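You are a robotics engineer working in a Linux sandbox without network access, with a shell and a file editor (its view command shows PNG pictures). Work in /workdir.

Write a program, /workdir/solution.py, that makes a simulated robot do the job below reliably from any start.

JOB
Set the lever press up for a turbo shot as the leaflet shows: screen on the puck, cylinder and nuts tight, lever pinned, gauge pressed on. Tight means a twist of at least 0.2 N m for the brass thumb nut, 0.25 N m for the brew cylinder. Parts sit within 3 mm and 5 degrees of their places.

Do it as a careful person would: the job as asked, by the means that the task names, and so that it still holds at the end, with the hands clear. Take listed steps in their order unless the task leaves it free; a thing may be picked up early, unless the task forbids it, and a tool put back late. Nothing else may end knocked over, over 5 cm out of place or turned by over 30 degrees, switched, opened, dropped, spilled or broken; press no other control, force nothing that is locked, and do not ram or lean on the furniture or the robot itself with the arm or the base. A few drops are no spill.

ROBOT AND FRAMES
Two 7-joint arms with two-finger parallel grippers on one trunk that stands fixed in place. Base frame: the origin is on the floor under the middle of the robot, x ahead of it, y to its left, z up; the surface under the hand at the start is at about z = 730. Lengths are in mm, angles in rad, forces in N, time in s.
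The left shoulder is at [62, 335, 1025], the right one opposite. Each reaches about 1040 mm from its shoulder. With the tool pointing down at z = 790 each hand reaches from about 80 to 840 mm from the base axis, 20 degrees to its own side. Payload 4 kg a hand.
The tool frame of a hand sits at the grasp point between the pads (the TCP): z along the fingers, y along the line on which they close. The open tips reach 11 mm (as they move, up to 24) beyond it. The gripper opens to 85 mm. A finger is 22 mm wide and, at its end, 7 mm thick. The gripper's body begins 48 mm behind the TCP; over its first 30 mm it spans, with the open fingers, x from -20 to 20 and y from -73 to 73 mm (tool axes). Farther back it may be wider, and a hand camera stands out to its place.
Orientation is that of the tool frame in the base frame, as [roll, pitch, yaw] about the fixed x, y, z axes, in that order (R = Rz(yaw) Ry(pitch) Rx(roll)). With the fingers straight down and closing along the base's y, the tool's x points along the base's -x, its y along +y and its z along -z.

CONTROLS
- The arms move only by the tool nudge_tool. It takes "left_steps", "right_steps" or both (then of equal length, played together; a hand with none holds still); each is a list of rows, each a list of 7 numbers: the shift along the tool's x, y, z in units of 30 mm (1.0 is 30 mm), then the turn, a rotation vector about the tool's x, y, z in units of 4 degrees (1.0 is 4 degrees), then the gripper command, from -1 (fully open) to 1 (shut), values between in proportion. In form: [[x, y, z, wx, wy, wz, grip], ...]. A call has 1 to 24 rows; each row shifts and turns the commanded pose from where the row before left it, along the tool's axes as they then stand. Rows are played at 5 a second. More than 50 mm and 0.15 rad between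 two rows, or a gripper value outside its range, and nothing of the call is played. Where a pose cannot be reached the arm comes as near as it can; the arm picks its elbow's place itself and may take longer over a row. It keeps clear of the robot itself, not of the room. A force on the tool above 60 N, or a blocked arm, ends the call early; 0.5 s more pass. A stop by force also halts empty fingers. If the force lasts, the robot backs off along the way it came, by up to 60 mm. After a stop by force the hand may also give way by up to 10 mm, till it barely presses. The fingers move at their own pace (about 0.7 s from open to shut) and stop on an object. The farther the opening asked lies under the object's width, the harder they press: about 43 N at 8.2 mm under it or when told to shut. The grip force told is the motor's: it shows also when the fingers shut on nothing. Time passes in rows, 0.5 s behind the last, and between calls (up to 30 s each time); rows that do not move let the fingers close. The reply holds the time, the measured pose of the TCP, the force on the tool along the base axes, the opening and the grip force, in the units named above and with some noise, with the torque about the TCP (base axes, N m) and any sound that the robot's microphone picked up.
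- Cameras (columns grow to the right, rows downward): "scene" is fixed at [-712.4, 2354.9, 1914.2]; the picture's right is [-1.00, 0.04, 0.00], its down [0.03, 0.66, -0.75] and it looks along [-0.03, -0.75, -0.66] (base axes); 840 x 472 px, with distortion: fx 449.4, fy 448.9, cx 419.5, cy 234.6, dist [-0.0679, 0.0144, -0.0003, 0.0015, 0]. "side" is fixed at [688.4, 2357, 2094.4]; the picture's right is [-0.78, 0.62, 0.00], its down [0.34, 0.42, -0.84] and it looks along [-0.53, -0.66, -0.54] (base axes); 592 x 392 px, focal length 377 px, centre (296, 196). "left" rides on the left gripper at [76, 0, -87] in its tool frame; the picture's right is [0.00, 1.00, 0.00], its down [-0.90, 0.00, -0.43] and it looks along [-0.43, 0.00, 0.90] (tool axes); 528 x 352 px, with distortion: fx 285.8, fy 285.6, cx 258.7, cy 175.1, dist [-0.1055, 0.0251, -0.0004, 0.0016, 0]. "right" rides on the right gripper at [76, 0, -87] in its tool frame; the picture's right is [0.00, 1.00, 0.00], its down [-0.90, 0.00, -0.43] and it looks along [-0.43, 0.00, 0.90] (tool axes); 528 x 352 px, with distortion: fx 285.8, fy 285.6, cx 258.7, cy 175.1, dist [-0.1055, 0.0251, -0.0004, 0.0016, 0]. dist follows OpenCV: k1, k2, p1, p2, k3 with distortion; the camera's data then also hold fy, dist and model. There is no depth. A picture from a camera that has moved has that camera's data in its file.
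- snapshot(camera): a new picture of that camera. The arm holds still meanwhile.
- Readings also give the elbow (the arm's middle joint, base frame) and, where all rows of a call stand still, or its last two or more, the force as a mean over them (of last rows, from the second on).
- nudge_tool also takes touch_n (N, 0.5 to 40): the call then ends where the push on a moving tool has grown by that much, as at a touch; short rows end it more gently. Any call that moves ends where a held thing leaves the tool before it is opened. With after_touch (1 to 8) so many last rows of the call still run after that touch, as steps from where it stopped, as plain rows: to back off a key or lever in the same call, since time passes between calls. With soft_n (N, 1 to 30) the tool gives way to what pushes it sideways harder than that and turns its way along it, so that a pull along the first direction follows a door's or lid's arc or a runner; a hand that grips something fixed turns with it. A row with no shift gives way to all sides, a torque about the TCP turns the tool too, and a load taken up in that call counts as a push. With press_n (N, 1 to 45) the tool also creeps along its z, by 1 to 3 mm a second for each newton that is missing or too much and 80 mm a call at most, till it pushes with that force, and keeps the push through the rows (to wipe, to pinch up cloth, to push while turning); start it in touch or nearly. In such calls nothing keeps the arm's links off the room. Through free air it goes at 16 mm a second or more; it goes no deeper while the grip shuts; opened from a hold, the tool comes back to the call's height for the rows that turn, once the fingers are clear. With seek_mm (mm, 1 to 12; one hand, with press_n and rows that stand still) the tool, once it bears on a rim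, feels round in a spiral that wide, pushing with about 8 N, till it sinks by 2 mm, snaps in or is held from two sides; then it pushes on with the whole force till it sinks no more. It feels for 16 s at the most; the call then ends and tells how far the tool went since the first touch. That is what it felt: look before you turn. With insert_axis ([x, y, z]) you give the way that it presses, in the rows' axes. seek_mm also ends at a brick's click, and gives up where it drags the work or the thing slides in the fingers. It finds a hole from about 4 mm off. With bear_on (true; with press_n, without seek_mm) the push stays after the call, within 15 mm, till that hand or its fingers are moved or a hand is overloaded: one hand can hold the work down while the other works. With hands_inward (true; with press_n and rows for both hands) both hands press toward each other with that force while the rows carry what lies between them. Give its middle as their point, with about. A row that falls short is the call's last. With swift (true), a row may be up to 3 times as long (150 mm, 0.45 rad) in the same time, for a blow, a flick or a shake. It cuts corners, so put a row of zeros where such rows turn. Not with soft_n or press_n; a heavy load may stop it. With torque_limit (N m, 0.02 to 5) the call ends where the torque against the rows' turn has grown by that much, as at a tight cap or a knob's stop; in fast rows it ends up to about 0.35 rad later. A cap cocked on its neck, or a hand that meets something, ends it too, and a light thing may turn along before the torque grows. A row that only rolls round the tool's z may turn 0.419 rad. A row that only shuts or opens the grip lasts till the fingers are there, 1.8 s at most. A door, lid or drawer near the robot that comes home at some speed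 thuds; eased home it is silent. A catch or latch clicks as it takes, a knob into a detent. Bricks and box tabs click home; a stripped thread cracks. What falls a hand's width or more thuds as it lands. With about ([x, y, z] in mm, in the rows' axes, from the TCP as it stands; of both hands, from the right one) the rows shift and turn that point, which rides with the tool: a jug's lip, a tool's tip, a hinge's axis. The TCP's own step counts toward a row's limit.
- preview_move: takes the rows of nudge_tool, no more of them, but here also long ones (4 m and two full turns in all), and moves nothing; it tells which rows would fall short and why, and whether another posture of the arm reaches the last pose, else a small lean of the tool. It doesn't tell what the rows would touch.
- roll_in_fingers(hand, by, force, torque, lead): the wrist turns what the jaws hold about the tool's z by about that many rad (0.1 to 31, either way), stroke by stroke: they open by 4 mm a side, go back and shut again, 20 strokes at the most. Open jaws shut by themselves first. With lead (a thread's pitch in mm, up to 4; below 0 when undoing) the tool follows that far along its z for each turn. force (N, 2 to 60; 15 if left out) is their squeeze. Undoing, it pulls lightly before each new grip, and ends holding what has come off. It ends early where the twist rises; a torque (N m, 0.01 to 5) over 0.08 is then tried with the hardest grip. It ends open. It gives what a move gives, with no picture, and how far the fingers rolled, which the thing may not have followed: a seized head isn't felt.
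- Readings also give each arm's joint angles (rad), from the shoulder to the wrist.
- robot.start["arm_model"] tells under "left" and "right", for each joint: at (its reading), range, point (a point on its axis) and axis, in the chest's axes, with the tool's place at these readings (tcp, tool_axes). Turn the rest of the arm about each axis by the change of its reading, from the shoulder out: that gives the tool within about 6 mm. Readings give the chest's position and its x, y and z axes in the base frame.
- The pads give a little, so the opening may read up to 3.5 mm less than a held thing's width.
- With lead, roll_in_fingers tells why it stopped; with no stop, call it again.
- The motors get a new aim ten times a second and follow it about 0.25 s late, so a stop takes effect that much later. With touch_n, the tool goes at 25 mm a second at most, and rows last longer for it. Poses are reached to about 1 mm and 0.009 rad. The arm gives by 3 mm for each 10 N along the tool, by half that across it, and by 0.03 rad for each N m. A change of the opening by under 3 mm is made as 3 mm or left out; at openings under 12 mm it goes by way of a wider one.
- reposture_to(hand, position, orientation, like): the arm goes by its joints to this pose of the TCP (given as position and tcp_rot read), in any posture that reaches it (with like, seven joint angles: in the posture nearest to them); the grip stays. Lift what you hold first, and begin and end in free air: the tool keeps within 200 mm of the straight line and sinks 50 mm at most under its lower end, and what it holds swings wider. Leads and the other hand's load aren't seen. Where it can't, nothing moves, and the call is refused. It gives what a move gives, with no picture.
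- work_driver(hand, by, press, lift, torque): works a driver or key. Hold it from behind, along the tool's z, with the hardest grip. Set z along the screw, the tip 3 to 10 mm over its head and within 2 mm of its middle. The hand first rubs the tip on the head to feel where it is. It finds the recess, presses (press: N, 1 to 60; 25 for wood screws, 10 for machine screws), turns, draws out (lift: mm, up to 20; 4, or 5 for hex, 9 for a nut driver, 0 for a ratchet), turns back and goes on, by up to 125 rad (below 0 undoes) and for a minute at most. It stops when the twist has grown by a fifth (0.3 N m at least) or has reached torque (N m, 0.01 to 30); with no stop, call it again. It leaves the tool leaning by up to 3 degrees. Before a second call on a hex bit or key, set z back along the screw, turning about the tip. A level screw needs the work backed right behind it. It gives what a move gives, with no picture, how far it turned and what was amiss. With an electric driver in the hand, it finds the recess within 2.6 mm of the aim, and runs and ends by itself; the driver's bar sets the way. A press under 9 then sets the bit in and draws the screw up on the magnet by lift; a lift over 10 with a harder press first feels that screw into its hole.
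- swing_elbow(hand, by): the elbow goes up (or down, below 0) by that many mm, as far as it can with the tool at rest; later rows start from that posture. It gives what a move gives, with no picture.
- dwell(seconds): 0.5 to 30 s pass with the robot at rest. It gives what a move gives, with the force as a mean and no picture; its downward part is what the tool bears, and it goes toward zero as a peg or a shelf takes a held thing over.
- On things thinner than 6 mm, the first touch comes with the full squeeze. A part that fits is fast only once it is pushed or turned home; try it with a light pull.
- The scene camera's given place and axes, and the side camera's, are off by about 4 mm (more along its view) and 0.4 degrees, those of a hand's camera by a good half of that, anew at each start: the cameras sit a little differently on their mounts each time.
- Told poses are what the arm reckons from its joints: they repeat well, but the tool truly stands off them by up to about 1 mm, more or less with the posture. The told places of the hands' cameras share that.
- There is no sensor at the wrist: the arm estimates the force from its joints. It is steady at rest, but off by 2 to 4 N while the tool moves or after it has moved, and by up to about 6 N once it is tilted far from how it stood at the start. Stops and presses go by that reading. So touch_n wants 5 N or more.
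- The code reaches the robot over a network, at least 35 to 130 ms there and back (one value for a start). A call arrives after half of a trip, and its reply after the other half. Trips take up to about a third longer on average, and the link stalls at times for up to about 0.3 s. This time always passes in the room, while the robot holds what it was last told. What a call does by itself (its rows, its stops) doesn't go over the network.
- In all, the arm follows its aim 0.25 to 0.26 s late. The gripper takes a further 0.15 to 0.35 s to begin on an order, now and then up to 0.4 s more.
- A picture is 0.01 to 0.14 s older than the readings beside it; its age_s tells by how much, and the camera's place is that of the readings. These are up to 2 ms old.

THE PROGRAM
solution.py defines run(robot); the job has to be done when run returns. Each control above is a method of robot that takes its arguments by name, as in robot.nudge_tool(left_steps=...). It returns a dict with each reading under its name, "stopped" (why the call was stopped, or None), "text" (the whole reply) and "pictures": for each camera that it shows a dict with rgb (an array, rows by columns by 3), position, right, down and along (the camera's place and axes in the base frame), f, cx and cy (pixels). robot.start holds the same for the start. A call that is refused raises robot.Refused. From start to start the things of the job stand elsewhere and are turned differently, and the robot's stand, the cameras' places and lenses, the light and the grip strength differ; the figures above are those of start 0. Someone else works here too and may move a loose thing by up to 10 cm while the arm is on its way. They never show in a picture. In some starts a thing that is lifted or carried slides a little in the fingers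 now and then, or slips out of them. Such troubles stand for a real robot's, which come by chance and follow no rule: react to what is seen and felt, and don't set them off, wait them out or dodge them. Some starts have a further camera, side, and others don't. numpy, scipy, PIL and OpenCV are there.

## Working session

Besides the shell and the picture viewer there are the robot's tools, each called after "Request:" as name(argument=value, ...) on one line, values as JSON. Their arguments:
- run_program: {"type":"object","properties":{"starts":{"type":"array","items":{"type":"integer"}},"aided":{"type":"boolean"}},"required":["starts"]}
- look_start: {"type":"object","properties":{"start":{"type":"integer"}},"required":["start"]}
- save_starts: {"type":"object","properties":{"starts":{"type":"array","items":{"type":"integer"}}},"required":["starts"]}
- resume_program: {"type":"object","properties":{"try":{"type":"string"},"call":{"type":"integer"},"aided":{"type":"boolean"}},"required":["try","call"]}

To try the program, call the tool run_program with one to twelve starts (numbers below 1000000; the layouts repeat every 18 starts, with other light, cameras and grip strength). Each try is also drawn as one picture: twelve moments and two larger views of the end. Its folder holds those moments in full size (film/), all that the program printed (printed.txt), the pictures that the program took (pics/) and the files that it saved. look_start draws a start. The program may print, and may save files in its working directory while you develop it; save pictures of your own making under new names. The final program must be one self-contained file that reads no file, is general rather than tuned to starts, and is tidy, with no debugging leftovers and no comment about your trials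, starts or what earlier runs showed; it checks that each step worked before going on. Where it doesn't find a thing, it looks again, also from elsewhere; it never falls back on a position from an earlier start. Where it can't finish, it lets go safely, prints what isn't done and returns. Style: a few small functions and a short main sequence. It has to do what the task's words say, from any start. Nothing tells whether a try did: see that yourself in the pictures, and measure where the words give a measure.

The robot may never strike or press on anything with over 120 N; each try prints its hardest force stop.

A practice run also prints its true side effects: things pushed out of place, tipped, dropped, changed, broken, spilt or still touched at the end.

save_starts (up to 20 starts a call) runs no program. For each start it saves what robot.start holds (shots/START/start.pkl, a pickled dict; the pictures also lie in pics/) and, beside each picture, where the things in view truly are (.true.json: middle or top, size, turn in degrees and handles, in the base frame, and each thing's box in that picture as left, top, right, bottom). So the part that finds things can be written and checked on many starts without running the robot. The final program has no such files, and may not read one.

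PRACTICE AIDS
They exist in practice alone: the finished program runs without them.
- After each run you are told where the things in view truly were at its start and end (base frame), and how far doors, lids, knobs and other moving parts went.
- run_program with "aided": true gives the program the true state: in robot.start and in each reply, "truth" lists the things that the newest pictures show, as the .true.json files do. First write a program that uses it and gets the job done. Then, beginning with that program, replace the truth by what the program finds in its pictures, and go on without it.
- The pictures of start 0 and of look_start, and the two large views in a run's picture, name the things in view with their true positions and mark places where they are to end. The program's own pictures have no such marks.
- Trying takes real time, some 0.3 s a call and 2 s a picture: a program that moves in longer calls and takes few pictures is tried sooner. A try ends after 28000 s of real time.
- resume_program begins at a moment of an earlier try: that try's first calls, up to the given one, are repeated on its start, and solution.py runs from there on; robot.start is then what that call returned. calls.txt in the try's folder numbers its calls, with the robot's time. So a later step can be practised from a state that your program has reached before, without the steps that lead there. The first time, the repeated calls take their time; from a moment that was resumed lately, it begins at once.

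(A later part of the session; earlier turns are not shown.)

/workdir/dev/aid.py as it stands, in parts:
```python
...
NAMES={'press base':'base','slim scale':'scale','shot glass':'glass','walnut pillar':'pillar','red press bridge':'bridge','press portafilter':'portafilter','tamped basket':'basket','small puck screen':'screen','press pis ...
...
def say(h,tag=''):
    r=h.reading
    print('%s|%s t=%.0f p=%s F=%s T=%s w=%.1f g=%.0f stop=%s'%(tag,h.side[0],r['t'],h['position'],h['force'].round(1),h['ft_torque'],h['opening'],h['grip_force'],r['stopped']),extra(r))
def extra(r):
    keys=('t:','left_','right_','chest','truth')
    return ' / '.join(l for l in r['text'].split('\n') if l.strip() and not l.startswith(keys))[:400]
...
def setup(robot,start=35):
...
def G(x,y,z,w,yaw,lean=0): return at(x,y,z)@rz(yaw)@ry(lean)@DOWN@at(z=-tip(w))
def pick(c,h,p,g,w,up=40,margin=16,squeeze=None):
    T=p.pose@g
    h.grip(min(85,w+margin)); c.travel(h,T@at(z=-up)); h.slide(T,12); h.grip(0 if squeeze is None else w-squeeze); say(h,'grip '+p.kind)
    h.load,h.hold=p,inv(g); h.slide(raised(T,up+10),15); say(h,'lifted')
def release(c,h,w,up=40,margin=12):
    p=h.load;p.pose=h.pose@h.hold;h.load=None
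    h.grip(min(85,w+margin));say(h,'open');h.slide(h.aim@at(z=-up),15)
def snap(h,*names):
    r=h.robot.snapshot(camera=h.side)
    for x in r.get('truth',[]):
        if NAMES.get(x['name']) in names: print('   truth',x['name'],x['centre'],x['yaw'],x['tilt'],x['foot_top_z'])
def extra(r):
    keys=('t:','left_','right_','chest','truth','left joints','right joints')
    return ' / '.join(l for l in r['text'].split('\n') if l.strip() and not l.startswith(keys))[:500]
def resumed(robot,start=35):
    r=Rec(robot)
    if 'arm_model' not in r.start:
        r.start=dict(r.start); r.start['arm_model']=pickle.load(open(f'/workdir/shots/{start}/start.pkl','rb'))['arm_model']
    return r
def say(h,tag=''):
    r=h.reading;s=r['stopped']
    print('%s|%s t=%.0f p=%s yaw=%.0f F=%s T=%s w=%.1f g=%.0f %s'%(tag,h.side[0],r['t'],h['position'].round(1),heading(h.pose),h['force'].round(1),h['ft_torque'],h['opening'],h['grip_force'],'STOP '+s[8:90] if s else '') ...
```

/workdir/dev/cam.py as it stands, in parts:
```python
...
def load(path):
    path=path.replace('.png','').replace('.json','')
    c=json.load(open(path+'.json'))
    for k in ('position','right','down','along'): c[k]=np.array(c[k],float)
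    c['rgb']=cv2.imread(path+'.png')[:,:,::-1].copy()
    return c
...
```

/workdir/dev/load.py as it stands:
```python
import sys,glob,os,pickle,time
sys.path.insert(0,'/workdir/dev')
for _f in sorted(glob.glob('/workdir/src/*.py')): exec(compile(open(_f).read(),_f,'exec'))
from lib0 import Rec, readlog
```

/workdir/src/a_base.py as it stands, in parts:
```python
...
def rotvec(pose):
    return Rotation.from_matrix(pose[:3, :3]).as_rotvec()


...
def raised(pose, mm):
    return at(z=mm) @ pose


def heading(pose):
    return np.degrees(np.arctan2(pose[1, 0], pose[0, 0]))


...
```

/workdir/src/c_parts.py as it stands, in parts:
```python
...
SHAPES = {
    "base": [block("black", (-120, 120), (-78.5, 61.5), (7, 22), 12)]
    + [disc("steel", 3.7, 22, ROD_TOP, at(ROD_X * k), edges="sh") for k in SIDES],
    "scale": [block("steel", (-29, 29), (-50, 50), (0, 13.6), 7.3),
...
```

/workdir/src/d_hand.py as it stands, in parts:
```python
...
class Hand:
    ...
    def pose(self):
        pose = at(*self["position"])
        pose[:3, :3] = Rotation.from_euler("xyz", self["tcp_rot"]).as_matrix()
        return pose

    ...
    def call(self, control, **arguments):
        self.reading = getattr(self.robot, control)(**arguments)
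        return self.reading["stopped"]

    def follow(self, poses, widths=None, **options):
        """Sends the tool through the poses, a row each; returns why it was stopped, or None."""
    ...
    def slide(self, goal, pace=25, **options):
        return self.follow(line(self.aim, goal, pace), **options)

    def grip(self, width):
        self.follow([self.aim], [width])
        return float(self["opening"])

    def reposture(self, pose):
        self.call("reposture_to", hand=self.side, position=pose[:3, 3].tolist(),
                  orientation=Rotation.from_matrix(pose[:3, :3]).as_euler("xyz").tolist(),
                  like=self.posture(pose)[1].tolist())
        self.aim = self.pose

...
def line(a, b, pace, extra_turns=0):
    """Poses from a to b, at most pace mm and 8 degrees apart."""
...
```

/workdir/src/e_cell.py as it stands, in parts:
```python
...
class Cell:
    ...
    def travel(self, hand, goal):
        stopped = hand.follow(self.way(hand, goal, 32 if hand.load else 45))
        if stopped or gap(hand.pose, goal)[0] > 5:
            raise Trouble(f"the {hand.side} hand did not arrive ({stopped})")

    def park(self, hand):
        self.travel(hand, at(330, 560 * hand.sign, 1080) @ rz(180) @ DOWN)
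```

View /workdir/v/a.png

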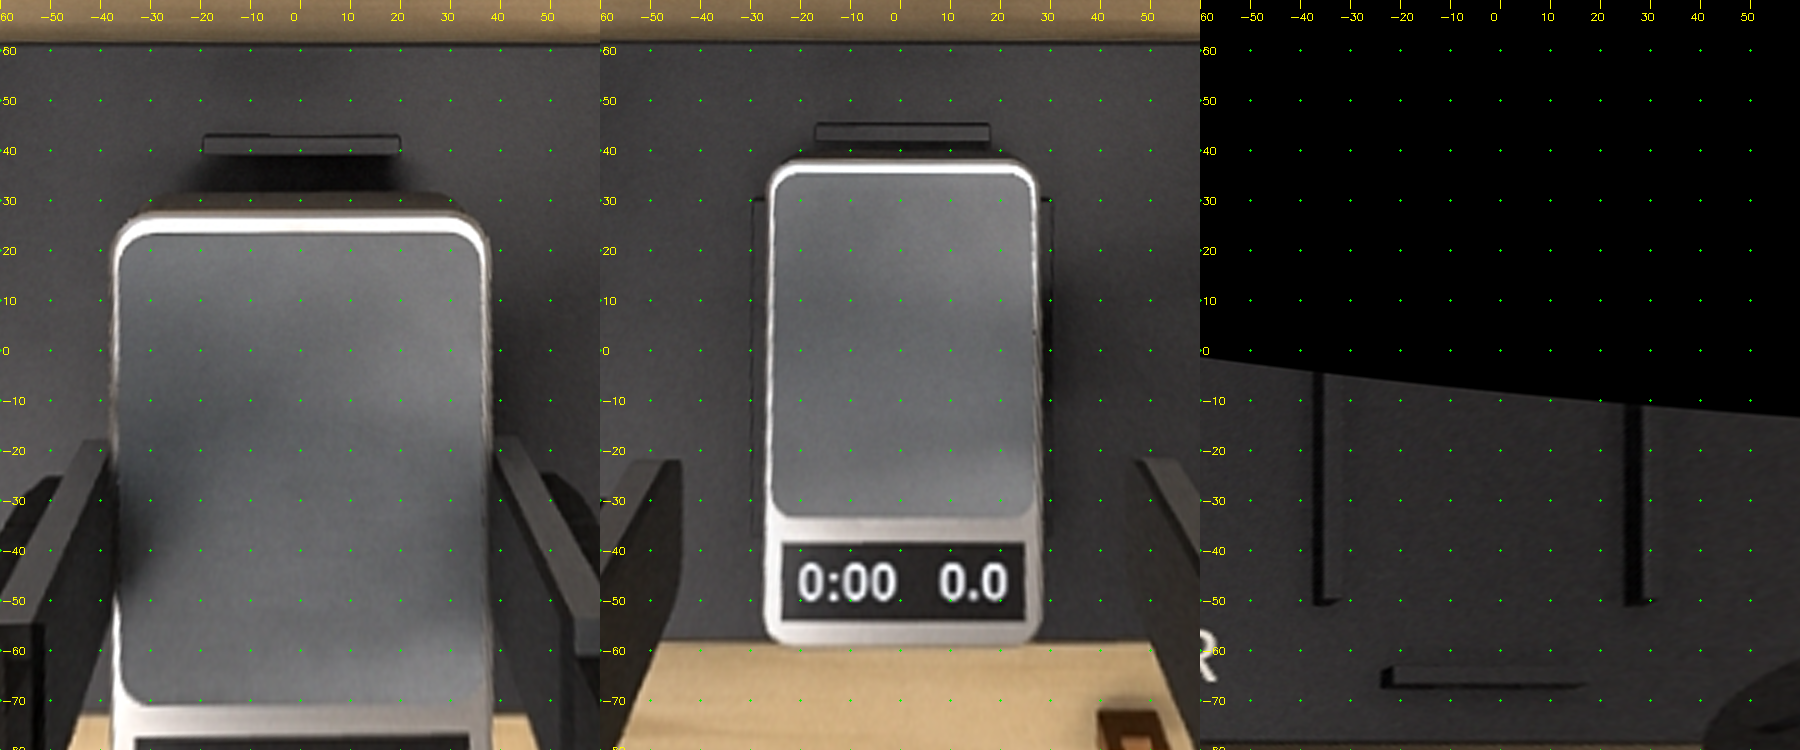

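```bash
cd /workdir; sed -i 's/(-78.5, 61.5), (7, 22), 12)/(-78.5, 61.5), (7, 24), 12)/; s/disc("steel", 3.7, 22, ROD_TOP/disc("steel", 3.7, 24, ROD_TOP/' src/c_parts.py
cat > solution.py <<'EOF'
import sys; sys.path.insert(0,'/workdir/dev')
from aid import *
def run(robot):
    robot=resumed(robot); print(list(robot.start)); c,P=None,None
    if 'left_position' not in robot.start: return
    c,P=setup(robot); L,R=c.hands; B=P['base'].pose=at(421.1,-92.5,740)@rz(-91)
    P['scale'].pose=B@at(0,-11,24);P['glass'].pose=B@at(0,0,39);P['pillar'].pose=B@at(-100,0,24);P['pillar2'].pose=B@at(100,0,24)
    h=L;h.width=0;h.load=P['bridge'];g=G(-54,0,83,15.4,-90);h.hold=inv(g)
    h.slide(raised(h.aim,-25),2,touch_n=8);say(h,'down');release(c,h,16,up=50);snap(h,'bridge')
    P['bridge'].pose=B@at(0,0,134)
    g=G(0,0,2,27,-90+30-91);pick(c,h,P['nut'],g,27);snap(h,'nut')
    g=G(0,0,2,27,-90);h.hold=inv(g)
    T=B@at(100,0,163)@g; c.travel(h,raised(T,15)); h.slide(raised(T,5),5); snap(h,'nut'); print('goal',T[:3,3])
    h.slide(raised(T,-22),2,touch_n=6); say(h,'touch'); snap(h,'nut')
    h.follow([h.aim]*3,press_n=5,seek_mm=3); say(h,'seek'); snap(h,'nut')
    for i in range(6):
        h.follow([h.aim@rz(15*(k+1)) for k in range(4)],press_n=4,torque_limit=.15); say(h,'turn')
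        if i==1:
            h.grip(36);h.follow([h.aim@rz(-20*(k+1)) for k in range(12)]);say(h,'back');snap(h,'nut');h.grip(0);say(h,'regrip')
    snap(h,'nut')
    h.call('roll_in_fingers',hand='left',by=6.28,force=20,torque=.25,lead=1.25);say(h,'roll');print(h.reading['text']);snap(h,'nut')
    h.call('roll_in_fingers',hand='left',by=31,force=20,torque=.25,lead=1.25);say(h,'roll');snap(h,'nut','base')
EOF
```

```text
(no output)
```

Request:
resume_program(try="009_start35", call=100, aided=true)

```text
start 35: the program ran to its end; ended at 333 s after 32 calls; force stops 0; side effects: none; picture: runs/010_start35/film.png
truly, at the start (base frame, mm): press base middle [413.0, -92.0, 822.0], turned -91.0 degrees; slim scale middle [276.0, -29.0, 747.0], turned -30.0 degrees; shot glass middle [335.0, 234.0, 771.0], turned -43.0 degrees; walnut pillar middle [524.0, 281.0, 795.0], turned -91.0 degrees; walnut pillar middle [523.0, 219.0, 795.0], turned -91.0 degrees; red press bridge middle [432.0, 188.0, 805.0], turned -91.0 degrees; press portafilter middle [335.0, -265.0, 762.0], turned -91.0 degrees; tamped basket middle [290.0, -359.0, 752.0], turned -91.0 degrees; small puck screen middle [288.0, -451.0, 753.0], turned -91.0 degrees; press piston middle [388.0, -459.0, 783.0], turned -91.0 degrees; press lever middle [518.0, -308.0, 759.0], turned -91.0 degrees; hinge pin middle [226.0, 126.0, 738.0], turned -179.0 degrees; brass thumb nut middle [338.0, 114.0, 747.0], turned -30.0 degrees; brass thumb nut middle [557.0, -7.0, 747.0], turned -170.0 degrees; brew cylinder middle [390.0, -363.0, 768.0], turned -91.0 degrees; pressure gauge middle [324.0, -522.0, 742.0], turned -157.0 degrees
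truly, at the end (base frame, mm): press base middle [413.0, -92.0, 822.0], turned -91.0 degrees; slim scale middle [408.0, -92.0, 773.0], turned -91.0 degrees; shot glass middle [423.0, -92.0, 811.0], turned -42.0 degrees; walnut pillar middle [423.0, 8.0, 819.0], turned -91.0 degrees; walnut pillar middle [419.0, -193.0, 819.0], turned -91.0 degrees; red press bridge middle [422.0, -92.0, 931.0], turned -91.0 degrees; press portafilter middle [335.0, -265.0, 762.0], turned -91.0 degrees; tamped basket middle [290.0, -359.0, 752.0], turned -91.0 degrees; small puck screen middle [288.0, -451.0, 753.0], turned -91.0 degrees; press piston middle [388.0, -459.0, 783.0], turned -91.0 degrees; press lever middle [518.0, -308.0, 759.0], turned -91.0 degrees; hinge pin middle [226.0, 126.0, 738.0], turned -179.0 degrees; brass thumb nut middle [419.0, -192.0, 895.0], turned -56.0 degrees; brass thumb nut middle [557.0, -7.0, 747.0], turned -170.0 degrees; brew cylinder middle [390.0, -363.0, 768.0], turned -91.0 degrees; pressure gauge middle [324.0, -522.0, 742.0], turned -157.0 degrees
nd): the torque grew by the amount asked; the commanded pose is n 
back|l t=226 p=[ 417.9 -192.   926.2] yaw=149 F=[-0.1  0.5 -0.7] T=[-0.05 -0.07  0.09] w=36.5 g=0  left hand out of reach, approached as far as the arm can: row 9 (row 9: joint 7 at its end (1 is at the shoulder); short by 0.0 mm and 0.244 rad)
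   truth brass thumb nut [419.0, -192.0, 900.0] -46.0 0 [893.0, 907.0]
   truth brass thumb nut [557.0, -7.0, 747.0] -170.0 0 [740.0, 754.0]
regrip|l t=227 p=[ 418.1 -191.8  926.5] yaw=149 F=[ 0.3  1.2 -0.3] T=[-0.05 -0.12  0.06] w=28.1 g=39  
turn|l t=229 p=[ 418.9 -191.   926. ] yaw=90 F=[-1.   1.7  5.7] T=[ 0.22 -0.12 -0.05] w=28.1 g=39  
turn|l t=232 p=[ 419.9 -191.8  925.9] yaw=30 F=[0.8 2.3 3.9] T=[-0.09 -0.26  0.04] w=28.1 g=39  
turn|l t=234 p=[ 419.9 -192.7  925.6] yaw=-30 F=[ 1.8 -1.3  3.8] T=[ 0.03 -0.31  0.05] w=28.1 g=39  
turn|l t=236 p=[ 418.7 -193.2  925.5] yaw=-91 F=[ 0.5 -1.5  3.2] T=[-0.1  -0.27 -0.08] w=28.1 g=39  
   truth brass thumb nut [419.0, -192.0, 900.0] 74.0 0 [893.0, 907.0]
   truth brass thumb nut [557.0, -7.0, 747.0] -170.0 0 [740.0, 754.0]
roll|l t=268 p=[ 418.9 -192.6  923.4] yaw=-90 F=[-0.1 -0.1  0.2] T=[ 0.03 -0.08 -0.08] w=41.5 g=0  fingers rolled: 6.283 / strokes: 4
t: 268.1
left_position: [418.9, -192.6, 923.4]
left_tcp_rot: [3.135, 0.002, -1.576]
left_force: [-0.1, -0.1, 0.2]
left_mean force: [0.02, -0.01, 0.31]
left_ft_torque: [0.03, -0.08, -0.08]
left_opening: 41.5
left_grip_force: 0.0
left_joint angles: [1.047, 0.888, 0.22, 0.873, -0.178, 1.401, 0.7]
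left_elbow: [228.0, 49.0, 1289.0]
right_position: [330.1, -559.4, 1079.8]
right_tcp_rot: [3.14, 0.0, 0.002]
right_force: [1.7, -1.8, 0.0]
right_mean force: [1.39, -1.62, 0.07]
right_ft_torque: [0.13, 0.2, 0.04]
right_opening: 85.2
right_grip_force: 0.1
right_joint angles: [-0.688, 0.105, 0.023, 1.639, -0.002, 1.396, 0.712]
right_elbow: [91.0, -362.1, 1442.9]
chest position: [-0.0, -0.1, 1024.8]
chest axes: [[1.0, 0.0, 0.0], [0.0, 1.0, 0.0], [0.0, 0.0, 1.0]]
fingers rolled: 6.283
strokes: 4
   truth brass thumb nut [419.0, -192.0, 898.0] 74.0 0 [891.0, 905.0]
   truth brass thumb nut [557.0, -7.0, 747.0] -170.0 0 [740.0, 754.0]
roll|l t=333 p=[ 418.4 -192.6  921.5] yaw=139 F=[-0.3 -0.2  0.9] T=[-0.08 -0.08  0.  ] w=41.5 g=0  fingers rolled: 14.835 / strokes: 6
   truth press base [413.0, -92.0, 822.0] -91.0 0 [740.0, 903.0]
   truth brass thumb nut [419.0, -192.0, 895.0] -56.0 0 [888.0, 902.0]
   truth brass thumb nut [557.0, -7.0, 747.0] -170.0 0 [740.0, 754.0]
```

```bash
cd /workdir; cut -c1-260 runs/010_start35/printed.txt | head -24; cat runs/010_start35/calls.txt | tail -12
```

```text
['stopped', 'text', 't', 'left_position', 'left_tcp_rot', 'left_force', 'left_ft_torque', 'left_opening', 'left_grip_force', 'left_joint angles', 'left_elbow', 'right_position', 'right_tcp_rot', 'right_force', 'right_ft_torque', 'right_opening', 'right_grip_fo
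down|l t=195 p=[422.2 -37.7 982.2] yaw=-1 F=[-0.6  0.3  0.1] T=[ 0.11 -0.18 -0.14] w=16.1 g=39 STOP in row 13 (left hand): the force on the tool changed by as much as was asked; the  
open|l t=196 p=[422.2 -37.8 982.3] yaw=-1 F=[-0.2  0.5  1.9] T=[-0.01 -0.2  -0.08] w=28.3 g=0  
   truth red press bridge [422.0, -92.0, 931.0] -91.0 0 [874.0, 987.0]
grip nut|l t=205 p=[337.8 114.6 765.8] yaw=-1 F=[-0.3 -0.7  1.1] T=[0.07 0.12 0.02] w=27.1 g=39  
lifted|l t=207 p=[338.3 114.3 816. ] yaw=-1 F=[-0.8 -0.3 -1.1] T=[-0.06 -0.17 -0.08] w=27.1 g=39  
   truth brass thumb nut [339.0, 114.0, 797.0] -30.0 0 [790.0, 804.0]
   truth brass thumb nut [557.0, -7.0, 747.0] -170.0 0 [740.0, 754.0]
   truth brass thumb nut [421.0, -192.0, 910.0] -31.0 0 [903.0, 917.0]
   truth brass thumb nut [557.0, -7.0, 747.0] -170.0 0 [740.0, 754.0]
goal [ 419.35 -192.48  928.64]
touch|l t=215 p=[ 420.9 -191.9  936.4] yaw=-1 F=[-0.1 -1.6  1.5] T=[ 0.31 -0.11 -0.01] w=26.9 g=39 STOP in row 4 (left hand): the force on the tool changed by as much as was asked; the c 
   truth brass thumb nut [421.0, -192.0, 910.0] -31.0 0 [903.0, 917.0]
   truth brass thumb nut [557.0, -7.0, 747.0] -170.0 0 [740.0, 754.0]
seek|l t=218 p=[ 418.4 -192.2  926.7] yaw=-1 F=[-1.  -0.7  0.7] T=[ 0.1  -0.02 -0.11] w=26.9 g=39 STOP in row 3 (left hand): it sank and bears again, or is held from two sides; the comm the left tool went since the first touch: [-2.3, -0.1, -9.8] / 
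   truth brass thumb nut [419.0, -192.0, 900.0] -31.0 0 [893.0, 907.0]
   truth brass thumb nut [557.0, -7.0, 747.0] -170.0 0 [740.0, 754.0]
turn|l t=220 p=[ 418.4 -192.2  926.6] yaw=-7 F=[-0.2 -1.   1. ] T=[ 0.09 -0.04 -0.11] w=26.9 g=39 STOP in row 2 (left hand): the torque grew by the amount asked; the commanded pose is n 
turn|l t=221 p=[ 418.4 -192.1  926.6] yaw=-16 F=[-0.8 -0.4  1. ] T=[ 0.03 -0.16 -0.03] w=26.9 g=39 STOP in row 2 (left hand): the torque grew by the amount asked; the commanded pose is n 
back|l t=226 p=[ 417.9 -192.   926.2] yaw=149 F=[-0.1  0.5 -0.7] T=[-0.05 -0.07  0.09] w=36.5 g=0  left hand out of reach, approached as far as the arm can: row 9 (row 9: joint 7 at its end (1 is at the shoulder); short by 0.0 mm and 0.244 rad)
   truth brass thumb nut [419.0, -192.0, 900.0] -46.0 0 [893.0, 907.0]
   truth brass thumb nut [557.0, -7.0, 747.0] -170.0 0 [740.0, 754.0]
regrip|l t=227 p=[ 418.1 -191.8  926.5] yaw=149 F=[ 0.3  1.2 -0.3] T=[-0.05 -0.12  0.06] w=28.1 g=39  
turn|l t=229 p=[ 418.9 -191.   926. ] yaw=90 F=[-1.   1.7  5.7] T=[ 0.22 -0.12 -0.05] w=28.1 g=39  
121 225.7 s nudge_tool
122 225.8 s snapshot
123 227.2 s nudge_tool
124 229.3 s nudge_tool
125 231.5 s nudge_tool
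126 233.6 s nudge_tool
127 235.8 s nudge_tool
128 235.9 s snapshot
129 268.1 s roll_in_fingers
130 268.2 s snapshot
131 332.9 s roll_in_fingers
132 333.0 s snapshot
```

```bash
cd /workdir; cat >> dev/aid.py <<'EOF'
def built(robot,upto):
    robot=resumed(robot); c,P=setup(robot); B=P['base'].pose=at(421.1,-92.5,740)@rz(-91)
    for k,T in list(dict(scale=at(0,-11,24),glass=at(0,0,39),pillar=at(-100,0,24),pillar2=at(100,0,24),bridge=at(0,0,134),nut=at(100,0,145),nut2=at(-100,0,145),
         portafilter=at(0,0,125),basket=at(0,0,147),screen=at(0,0,165),cylinder=at(0,0,160),piston=at(0,0,170),lever=at(-54,0,240),pin=at(-54,0,240),gauge=at(0,0,250)).items()):
        P[k].pose=B@T
        if k==upto: break
    for h in c.hands: h.width=0 if h['grip_force']>10 else float(h['opening'])
    return robot,c,P,B,*c.hands
EOF
cat > solution.py <<'EOF'
import sys; sys.path.insert(0,'/workdir/dev')
from aid import *
def run(robot):
    robot,c,P,B,L,R=built(robot,'nut');h=L
    h.follow([h.aim@rz(20*(k+1)) for k in range(3)]);say(h,'back')
    for i in range(14):
        h.grip(0)
        st=h.follow([h.aim@rz(15*(k+1)) for k in range(6)],torque_limit=.25);say(h,'turn')
        if st:
            snap(h,'nut','base')
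            for j in range(14):
                h.follow([h.aim@rz(3)]+[h.aim@rz(3)]*2);print('%.1f'%heading(h.pose),h['ft_torque'],extra(h.reading)); 
                if j%3==2: snap(h,'nut','base')
            break
        h.grip(36);h.follow([h.aim@at(z=.3)@rz(-22.5*(k+1)) for k in range(4)])
    for j in range(6):
        h.follow([h.aim@rz(10),h.aim@rz(20)]);say(h,'more');snap(h,'nut','base')
EOF
```

```text
(no output)
```

Request:
resume_program(try="010_start35", call=131, aided=true)

```text
start 35: the program ran to its end; ended at 362 s after 69 calls; force stops 0; side effects: none; picture: runs/011_start35/film.png
truly, at the start (base frame, mm): press base middle [413.0, -92.0, 822.0], turned -91.0 degrees; slim scale middle [276.0, -29.0, 747.0], turned -30.0 degrees; shot glass middle [335.0, 234.0, 771.0], turned -43.0 degrees; walnut pillar middle [524.0, 281.0, 795.0], turned -91.0 degrees; walnut pillar middle [523.0, 219.0, 795.0], turned -91.0 degrees; red press bridge middle [432.0, 188.0, 805.0], turned -91.0 degrees; press portafilter middle [335.0, -265.0, 762.0], turned -91.0 degrees; tamped basket middle [290.0, -359.0, 752.0], turned -91.0 degrees; small puck screen middle [288.0, -451.0, 753.0], turned -91.0 degrees; press piston middle [388.0, -459.0, 783.0], turned -91.0 degrees; press lever middle [518.0, -308.0, 759.0], turned -91.0 degrees; hinge pin middle [226.0, 126.0, 738.0], turned -179.0 degrees; brass thumb nut middle [338.0, 114.0, 747.0], turned -30.0 degrees; brass thumb nut middle [557.0, -7.0, 747.0], turned -170.0 degrees; brew cylinder middle [390.0, -363.0, 768.0], turned -91.0 degrees; pressure gauge middle [324.0, -522.0, 742.0], turned -157.0 degrees
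truly, at the end (base frame, mm): press base middle [413.0, -92.0, 822.0], turned -91.0 degrees; slim scale middle [408.0, -92.0, 773.0], turned -91.0 degrees; shot glass middle [423.0, -92.0, 811.0], turned -42.0 degrees; walnut pillar middle [423.0, 8.0, 819.0], turned -91.0 degrees; walnut pillar middle [419.0, -193.0, 819.0], turned -91.0 degrees; red press bridge middle [422.0, -92.0, 931.0], turned -91.0 degrees; press portafilter middle [335.0, -265.0, 762.0], turned -91.0 degrees; tamped basket middle [290.0, -359.0, 752.0], turned -91.0 degrees; small puck screen middle [288.0, -451.0, 753.0], turned -91.0 degrees; press piston middle [388.0, -459.0, 783.0], turned -91.0 degrees; press lever middle [518.0, -308.0, 759.0], turned -91.0 degrees; hinge pin middle [226.0, 126.0, 738.0], turned -179.0 degrees; brass thumb nut middle [338.0, 113.0, 747.0], turned -32.0 degrees; brass thumb nut middle [557.0, -7.0, 747.0], turned -170.0 degrees; brew cylinder middle [390.0, -363.0, 768.0], turned -91.0 degrees; pressure gauge middle [324.0, -522.0, 742.0], turned -157.0 degrees
  927.1] yaw=147 F=[-1.8 -0.2  4.3] T=[-0.1  -0.03 -0.06] w=0.0 g=31  
turn|l t=319 p=[ 419.  -195.2  927.2] yaw=147 F=[-0.3 -1.3  0.1] T=[ 0.16 -0.02 -0.05] w=0.0 g=31  
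turn|l t=325 p=[ 418.9 -195.1  927.3] yaw=147 F=[-0.8 -0.4  0.6] T=[ 0.2  -0.15 -0.03] w=0.0 g=31  
turn|l t=332 p=[ 419.7 -194.7  927. ] yaw=147 F=[ 1.3 -0.5  1.4] T=[0.1  0.02 0.03] w=0.0 g=32  
turn|l t=338 p=[ 419.2 -195.1  926.8] yaw=147 F=[-2.6 -0.5  2.4] T=[ 0.03 -0.36 -0.09] w=0.0 g=31  
turn|l t=346 p=[ 419.2 -195.   927.1] yaw=147 F=[-1.1 -0.4  2.1] T=[ 0.07 -0.03  0.01] w=0.0 g=32  
turn|l t=352 p=[ 418.2 -195.   927. ] yaw=147 F=[-1.5 -0.1  4.2] T=[ 0.02 -0.2   0.01] w=0.0 g=31  
more|l t=357 p=[ 419.  -195.   925.2] yaw=-143 F=[-1.3  0.   0.2] T=[ 0.09 -0.27 -0.06] w=36.0 g=0  
   truth press base [413.0, -92.0, 822.0] -91.0 0 [740.0, 903.0]
   truth brass thumb nut [338.0, 113.0, 747.0] -32.0 0 [740.0, 754.0]
   truth brass thumb nut [557.0, -7.0, 747.0] -170.0 0 [740.0, 754.0]
more|l t=358 p=[ 418.6 -195.2  925.3] yaw=-163 F=[-0.7 -0.4  0.7] T=[ 0.05 -0.17 -0.07] w=36.0 g=0  
   truth press base [413.0, -92.0, 822.0] -91.0 0 [740.0, 903.0]
   truth brass thumb nut [338.0, 113.0, 747.0] -32.0 0 [740.0, 754.0]
   truth brass thumb nut [557.0, -7.0, 747.0] -170.0 0 [740.0, 754.0]
more|l t=359 p=[ 419.3 -195.1  925.3] yaw=177 F=[-0.9 -0.2  0.2] T=[ 0.11 -0.19 -0.15] w=36.0 g=0  
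   truth press base [413.0, -92.0, 822.0] -91.0 0 [740.0, 903.0]
   truth brass thumb nut [338.0, 113.0, 747.0] -32.0 0 [740.0, 754.0]
   truth brass thumb nut [557.0, -7.0, 747.0] -170.0 0 [740.0, 754.0]
more|l t=360 p=[ 418.8 -195.   924.9] yaw=157 F=[-0.2  0.4 -0.2] T=[-0.09 -0.16 -0.01] w=36.0 g=0  
   truth press base [413.0, -92.0, 822.0] -91.0 0 [740.0, 903.0]
   truth brass thumb nut [338.0, 113.0, 747.0] -32.0 0 [740.0, 754.0]
   truth brass thumb nut [557.0, -7.0, 747.0] -170.0 0 [740.0, 754.0]
more|l t=361 p=[ 419.5 -194.7  925.1] yaw=137 F=[-0.9  0.  -0.3] T=[ 0.09 -0.25 -0.19] w=36.0 g=0  
   truth press base [413.0, -92.0, 822.0] -91.0 0 [740.0, 903.0]
   truth brass thumb nut [338.0, 113.0, 747.0] -32.0 0 [740.0, 754.0]
   truth brass thumb nut [557.0, -7.0, 747.0] -170.0 0 [740.0, 754.0]
more|l t=362 p=[ 418.7 -194.8  925.6] yaw=117 F=[-0.4  0.7 -0.2] T=[-0.18 -0.04  0.  ] w=36.0 g=0  
   truth press base [413.0, -92.0, 822.0] -91.0 0 [740.0, 903.0]
   truth brass thumb nut [338.0, 113.0, 747.0] -32.0 0 [740.0, 754.0]
   truth brass thumb nut [557.0, -7.0, 747.0] -170.0 0 [740.0, 754.0]
```

```bash
cd /workdir; grep -v '557.0, -7' runs/011_start35/printed.txt | cut -c1-200
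```

```text
back|l t=261 p=[ 419.1 -194.7  927.6] yaw=-123 F=[ 0.1 -0.5  0.3] T=[ 0.16 -0.1   0.  ] w=0.0 g=31  
turn|l t=263 p=[ 419.2 -194.8  927.1] yaw=147 F=[-1.7  0.3 -0.6] T=[-0.08 -0.35 -0.08] w=0.0 g=32  
turn|l t=270 p=[ 419.7 -194.5  927.1] yaw=147 F=[ 0.5 -0.2  1.6] T=[-0.11 -0.13 -0.12] w=0.0 g=32  
turn|l t=277 p=[ 419.5 -193.5  927. ] yaw=147 F=[-0.6  2.1  4.9] T=[ 0.12  0.05 -0.17] w=0.0 g=31  
turn|l t=284 p=[ 419.7 -194.3  927.1] yaw=147 F=[-0.5 -0.3  2.5] T=[ 0.13 -0.09  0.02] w=0.0 g=32  
turn|l t=291 p=[ 419.7 -194.9  927. ] yaw=147 F=[-1.2  0.2  2.8] T=[-0.14 -0.08  0.02] w=0.0 g=32  
turn|l t=297 p=[ 419.  -194.4  927.2] yaw=147 F=[-0.3  0.2  3.1] T=[0.15 0.   0.  ] w=0.0 g=32  
turn|l t=304 p=[ 418.8 -195.   927.3] yaw=147 F=[-2.3  0.9  3.3] T=[ 0.06 -0.07  0.01] w=0.0 g=31  
turn|l t=311 p=[ 418.7 -195.1  927.1] yaw=147 F=[-1.8 -0.2  4.3] T=[-0.1  -0.03 -0.06] w=0.0 g=31  
turn|l t=319 p=[ 419.  -195.2  927.2] yaw=147 F=[-0.3 -1.3  0.1] T=[ 0.16 -0.02 -0.05] w=0.0 g=31  
turn|l t=325 p=[ 418.9 -195.1  927.3] yaw=147 F=[-0.8 -0.4  0.6] T=[ 0.2  -0.15 -0.03] w=0.0 g=31  
turn|l t=332 p=[ 419.7 -194.7  927. ] yaw=147 F=[ 1.3 -0.5  1.4] T=[0.1  0.02 0.03] w=0.0 g=32  
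turn|l t=338 p=[ 419.2 -195.1  926.8] yaw=147 F=[-2.6 -0.5  2.4] T=[ 0.03 -0.36 -0.09] w=0.0 g=31  
turn|l t=346 p=[ 419.2 -195.   927.1] yaw=147 F=[-1.1 -0.4  2.1] T=[ 0.07 -0.03  0.01] w=0.0 g=32  
turn|l t=352 p=[ 418.2 -195.   927. ] yaw=147 F=[-1.5 -0.1  4.2] T=[ 0.02 -0.2   0.01] w=0.0 g=31  
more|l t=357 p=[ 419.  -195.   925.2] yaw=-143 F=[-1.3  0.   0.2] T=[ 0.09 -0.27 -0.06] w=36.0 g=0  
   truth press base [413.0, -92.0, 822.0] -91.0 0 [740.0, 903.0]
   truth brass thumb nut [338.0, 113.0, 747.0] -32.0 0 [740.0, 754.0]
more|l t=358 p=[ 418.6 -195.2  925.3] yaw=-163 F=[-0.7 -0.4  0.7] T=[ 0.05 -0.17 -0.07] w=36.0 g=0  
   truth press base [413.0, -92.0, 822.0] -91.0 0 [740.0, 903.0]
   truth brass thumb nut [338.0, 113.0, 747.0] -32.0 0 [740.0, 754.0]
more|l t=359 p=[ 419.3 -195.1  925.3] yaw=177 F=[-0.9 -0.2  0.2] T=[ 0.11 -0.19 -0.15] w=36.0 g=0  
   truth press base [413.0, -92.0, 822.0] -91.0 0 [740.0, 903.0]
   truth brass thumb nut [338.0, 113.0, 747.0] -32.0 0 [740.0, 754.0]
more|l t=360 p=[ 418.8 -195.   924.9] yaw=157 F=[-0.2  0.4 -0.2] T=[-0.09 -0.16 -0.01] w=36.0 g=0  
   truth press base [413.0, -92.0, 822.0] -91.0 0 [740.0, 903.0]
   truth brass thumb nut [338.0, 113.0, 747.0] -32.0 0 [740.0, 754.0]
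more|l t=361 p=[ 419.5 -194.7  925.1] yaw=137 F=[-0.9  0.  -0.3] T=[ 0.09 -0.25 -0.19] w=36.0 g=0  
   truth press base [413.0, -92.0, 822.0] -91.0 0 [740.0, 903.0]
   truth brass thumb nut [338.0, 113.0, 747.0] -32.0 0 [740.0, 754.0]
more|l t=362 p=[ 418.7 -194.8  925.6] yaw=117 F=[-0.4  0.7 -0.2] T=[-0.18 -0.04  0.  ] w=36.0 g=0  
   truth press base [413.0, -92.0, 822.0] -91.0 0 [740.0, 903.0]
   truth brass thumb nut [338.0, 113.0, 747.0] -32.0 0 [740.0, 754.0]
```

```bash
cd /workdir; sed -n 98,134p runs/011_start35/calls.txt | tr '\n' ';'; echo; sed -n 98,134p runs/010_start35/calls.txt | tr '\n' ';'; ls runs/011_start35/pics runs/010_start35/pics | tr '\n' ' '; head -3 runs/011_start35/calls.txt
```

```text
98 189.4 s nudge_tool;99 189.5 s snapshot;100 191.9 s nudge_tool;101 195.0 s nudge_tool;102 196.2 s nudge_tool;103 197.6 s nudge_tool;104 197.7 s snapshot;105 199.1 s nudge_tool;106 201.9 s nudge_tool;107 203.3 s nudge_tool;108 205.2 s nudge_tool;109 206.8 s nudge_tool;110 206.9 s snapshot;111 212.0 s nudge_tool;112 213.2 s nudge_tool;113 213.3 s snapshot;114 215.2 s nudge_tool;115 215.3 s snapshot;116 232.5 s nudge_tool;117 232.6 s snapshot;118 234.7 s nudge_tool;119 237.6 s nudge_tool;120 239.0 s nudge_tool;121 243.2 s nudge_tool;122 243.3 s snapshot;123 244.9 s nudge_tool;124 247.3 s nudge_tool;125 251.3 s nudge_tool;126 252.7 s nudge_tool;127 254.9 s nudge_tool;128 254.9 s snapshot;129 257.0 s roll_in_fingers;130 257.1 s snapshot;131 259.2 s roll_in_fingers;132 260.6 s nudge_tool;133 261.4 s nudge_tool;134 263.3 s nudge_tool;
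98 189.4 s nudge_tool;99 189.5 s snapshot;100 191.9 s nudge_tool;101 195.0 s nudge_tool;102 196.2 s nudge_tool;103 197.6 s nudge_tool;104 197.7 s snapshot;105 199.1 s nudge_tool;106 201.9 s nudge_tool;107 203.3 s nudge_tool;108 205.2 s nudge_tool;109 206.6 s nudge_tool;110 206.7 s snapshot;111 212.0 s nudge_tool;112 213.1 s nudge_tool;113 213.2 s snapshot;114 214.6 s nudge_tool;115 214.7 s snapshot;116 218.5 s nudge_tool;117 218.6 s snapshot;118 219.6 s nudge_tool;119 220.7 s nudge_tool;120 221.9 s nudge_tool;121 225.7 s nudge_tool;122 225.8 s snapshot;123 227.2 s nudge_tool;124 229.3 s nudge_tool;125 231.5 s nudge_tool;126 233.6 s nudge_tool;127 235.8 s nudge_tool;128 235.9 s snapshot;129 268.1 s roll_in_fingers;130 268.2 s snapshot;131 332.9 s roll_in_fingers;132 333.0 s snapshot;runs/010_start35/pics: 130_left.json 130_left.png 137_left.json 137_left.png 140_left.json 140_left.png 143_left.json 143_left.png 145_left.json 145_left.png 150_left.json 150_left.png 157_left.json 157_left.png 160_left.json 160_left.png 163_left.json 163_left.png  runs/011_start35/pics: 227_left.json 227_left.png 229_left.json 229_left.png 232_left.json 232_left.png 234_left.json 234_left.png 236_left.json 236_left.png 238_left.json 238_left.png 1 7.5 s reposture_to
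2 13.0 s reposture_to
3 14.2 s nudge_tool
```

```bash
cd /workdir; cat >> dev/aid.py <<'EOF'
def snap(h,*names,near=None):
    r=h.robot.snapshot(camera=h.side)
    for x in r.get('truth',[]):
        if NAMES.get(x['name']) in names and (NAMES[x['name']] not in('nut','pillar') or np.linalg.norm(np.array(x['centre'][:2])-h['position'][:2])<40): print('   truth',x['name'],x['centre'],x['yaw'],x['tilt'],x['foot_top_z'])
def put(c,h,T,w,up=25,out=40,deep=4,kind=(),margin=12):
    c.travel(h,raised(T,up)); snap(h); h.slide(raised(T,min(up,8)),10); h.slide(raised(T,-deep),2,touch_n=6); say(h,'down dz=%.1f'%(h.pose[2,3]-T[2,3])); k=h.load.kind; release(c,h,w,out,margin); snap(h,k,*kind)
def strokes(h,T,half,w,n,lead,limit,zmin):
    z=0
    for i in range(n):
        M=T@at(z=min(z,zmin))
        a=h.aim;back=line(a,M@rz(-half),99) ; 
        cur=np.degrees(rotvec(inv(M)@a)[2]); k=int(abs(-half-cur)/23)+1
        back=[M@rz(cur+(-half-cur)*(j+1)/k) for j in range(k)]
        h.follow([a]+back+back[-1:],[w+8]*(k+1)+[0])
        k=int(2*half/15)
        st=h.follow([T@at(z=min(z+lead*2*half/360*(j+1)/k,zmin)+(1.5 if i<2 else 0))@rz(-half+2*half*(j+1)/k) for j in range(k)],torque_limit=limit);say(h,'turn%d'%i)
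        z+=lead*(np.degrees(rotvec(inv(M)@h.pose)[2])+half)/360
        if st and z>2: return True
EOF
cat > solution.py <<'EOF'
import sys; sys.path.insert(0,'/workdir/dev')
from aid import *
def run(robot):
    robot=Rec(robot); c,P=setup(robot); L,R=c.hands; B=P['base'].pose=at(421.1,-92.5,740)@rz(-91)
    for h in (R,L): h.reposture(at(330,560*h.sign,1080)@rz(180)@DOWN)
    h=L
    pick(c,h,P['scale'],G(0,0,5,58,-90),58); put(c,h,B@at(0,-10.8,24)@inv(h.hold),58)
    pick(c,h,P['glass'],G(0,0,35,52,-90+43-91),52,up=50); h.hold=inv(G(0,0,35,52,-90)); put(c,h,B@at(0,0,39)@inv(h.hold),52)
    for name,x in (('pillar',-100),('pillar2',100)):
        g=G(0,0,80,21,-90); pick(c,h,P[name],g,21,up=45)
        T=B@at(x,0,163)@g; c.travel(h,raised(T,15)); h.slide(raised(T,-20),3,touch_n=8);say(h,'on')
        h.slide(raised(T,-133),15); h.slide(raised(T,-145),2,touch_n=6); say(h,'down'); release(c,h,21,up=70)
    g=G(-54,0,83,15.4,-90); pick(c,h,P['bridge'],g,15.4,up=45)
    T=B@at(0,0,163)@g; c.travel(h,raised(T,15)); h.slide(raised(T,-35),2,touch_n=8); say(h,'touch'); release(c,h,16,up=50);snap(h,'bridge')
    for name,x,half in (('nut',100,100),('nut2',-100,45)):
        g=G(0,0,2,27,-90-91-heading(P[name].pose));pick(c,h,P[name],g,27)
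        g=G(0,0,2,27,-90 if x<0 else -150);h.hold=inv(g)
        T=B@at(x,0,163)@g; c.travel(h,raised(T,20)); h.slide(raised(T,5),5)
        h.follow([h.aim]*3,press_n=5,seek_mm=3); say(h,'seek'); snap(h,'nut')
        T[:3,3]=h.pose[:3,3]; P[name].pose=B@at(x,0,145); h.load=None
        strokes(h,T,half,28,34,1.25,.25,8); snap(h,'nut','base')
        h.follow([h.aim]*3);print(h['ft_torque'])
        for j in range(10 if x>0 else 4):
            h.follow([h.aim@rz(2)]*3);print('%.1f'%heading(h.pose),h['ft_torque'],extra(h.reading)[60:]); 
            if j%3==0: snap(h,'nut','base')
        h.grip(38);h.slide(raised(h.aim,80))
    c.park(L)
    h=R
    g=G(0,-68,19,21,-90);pick(c,h,P['portafilter'],g,21);snap(h,'portafilter')
    put(c,h,B@at(0,0,125)@g,21,up=35,deep=8)
    c.park(R)
EOF
```

```text
(no output)
```

Request:
run_program(starts=[35], aided=true)

```text
start 35: the program crashed; ended at 269 s after 114 calls; force stops 0; side effects: lp nut1 is still touched; lp bridge is still touched; picture: runs/012_start35/film.png
truly, at the start (base frame, mm): press base middle [413.0, -92.0, 822.0], turned -91.0 degrees; slim scale middle [276.0, -29.0, 747.0], turned -30.0 degrees; shot glass middle [335.0, 234.0, 771.0], turned -43.0 degrees; walnut pillar middle [524.0, 281.0, 795.0], turned -91.0 degrees; walnut pillar middle [523.0, 219.0, 795.0], turned -91.0 degrees; red press bridge middle [432.0, 188.0, 805.0], turned -91.0 degrees; press portafilter middle [335.0, -265.0, 762.0], turned -91.0 degrees; tamped basket middle [290.0, -359.0, 752.0], turned -91.0 degrees; small puck screen middle [288.0, -451.0, 753.0], turned -91.0 degrees; press piston middle [388.0, -459.0, 783.0], turned -91.0 degrees; press lever middle [518.0, -308.0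, 759.0], turned -91.0 degrees; hinge pin middle [226.0, 126.0, 738.0], turned -179.0 degrees; brass thumb nut middle [338.0, 114.0, 747.0], turned -30.0 degrees; brass thumb nut middle [557.0, -7.0, 747.0], turned -170.0 degrees; brew cylinder middle [390.0, -363.0, 768.0], turned -91.0 degrees; pressure gauge middle [324.0, -522.0, 742.0], turned -157.0 degrees
truly, at the end (base frame, mm): press base middle [412.0, -92.0, 822.0], turned -91.0 degrees; slim scale middle [409.0, -92.0, 771.0], turned -91.0 degrees; shot glass middle [420.0, -91.0, 810.0], turned -43.0 degrees; walnut pillar middle [423.0, 8.0, 819.0], turned -91.0 degrees; walnut pillar middle [418.0, -191.0, 819.0], turned -91.0 degrees; red press bridge middle [418.0, -92.0, 931.0], turned -91.0 degrees; press portafilter middle [335.0, -265.0, 762.0], turned -91.0 degrees; tamped basket middle [290.0, -359.0, 752.0], turned -91.0 degrees; small puck screen middle [288.0, -451.0, 753.0], turned -91.0 degrees; press piston middle [388.0, -459.0, 783.0], turned -91.0 degrees; press lever middle [518.0, -308.0, 759.0], turned -91.0 degrees; hinge pin middle [226.0, 126.0, 738.0], turned -179.0 degrees; brass thumb nut middle [451.0, 14.0, 860.0], turned -174.0 degrees; brew cylinder middle [390.0, -363.0, 768.0], turned -91.0 degrees; pressure gauge middle [324.0, -522.0, 742.0], turned -157.0 degrees; press parts board middle [401.0, -91.0, 746.0], turned -91.0 degrees
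 [887.0, 901.0]
[ 0.13 -0.17 -0.04]
-118.2 [ 0.12 -0.21  0.06] 
   truth press base [413.0, -92.0, 822.0] -91.0 0 [740.0, 903.0]
   truth brass thumb nut [418.0, -192.0, 894.0] -49.0 0 [887.0, 901.0]
-120.0 [-0.02 -0.14  0.08] 
-122.3 [ 0.04 -0.08 -0.05] 
-124.0 [-0.06 -0.13 -0.06] 
   truth press base [413.0, -92.0, 822.0] -91.0 0 [740.0, 903.0]
   truth brass thumb nut [418.0, -192.0, 894.0] -55.0 0 [887.0, 901.0]
-126.2 [-0.01 -0.16 -0.03] 
-128.3 [-0.11 -0.25  0.06] 
-130.0 [-0.11 -0.34  0.02] 
   truth press base [413.0, -92.0, 822.0] -91.0 0 [740.0, 903.0]
   truth brass thumb nut [418.0, -192.0, 894.0] -61.0 0 [887.0, 901.0]
-132.0 [-0.01 -0.34  0.15] 
-134.1 [ 0.09 -0.2   0.09] 
-136.0 [ 0.06 -0.24 -0.07] 
   truth press base [413.0, -92.0, 822.0] -91.0 0 [740.0, 903.0]
   truth brass thumb nut [418.0, -192.0, 894.0] -67.0 0 [887.0, 901.0]
grip nut|l t=255 p=[557.1  -6.5 764.8] yaw=-1 F=[-1.3  0.6  0.7] T=[ 0.01 -0.21 -0.11] w=28.1 g=39  
lifted|l t=257 p=[556.9  -6.9 814.7] yaw=-1 F=[-1.1  0.3 -2.1] T=[-0.15 -0.21 -0.06] w=28.1 g=39  
seek|l t=269 p=[449.6  12.1 877.8] yaw=-5 F=[0.  0.  1.5] T=[ 0.06 -0.07 -0.01] w=28.1 g=39  the left tool went since the first touch: [19.9, 4.0, -63.0]
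   truth brass thumb nut [451.0, 14.0, 860.0] -174.0 8 [851.0, 870.0]
Traceback (most recent call last):
  File "solution.py", line 21, in run
    strokes(h,T,half,28,34,1.25,.25,8); snap(h,'nut','base')
    ~~~~~~~^^^^^^^^^^^^^^^^^^^^^^^^^^^
  File "/workdir/dev/aid.py", line 72, in strokes
    h.follow([a]+back+back[-1:],[w+8]*(k+1)+[0])
    ~~~~~~~~^^^^^^^^^^^^^^^^^^^^^^^^^^^^^^^^^^^^
  File "/workdir/src/d_hand.py", line 99, in follow
    stopped = self.call("nudge_tool", **{f"{self.side}_steps": rows}, **options)
  File "/workdir/src/d_hand.py", line 87, in call
    self.reading = getattr(self.robot, control)(**arguments)
                   ~~~~~~~~~~~~~~~~~~~~~~~~~~~~^^^^^^^^^^^^^
  File "/workdir/dev/lib0.py", line 46, in f
    r=getattr(s._r,n)(**k); pickle.dump((n,k,r),s.f); s.f.flush(); return r
Refused: row 2 steps farther than a row can; nothing moved
```

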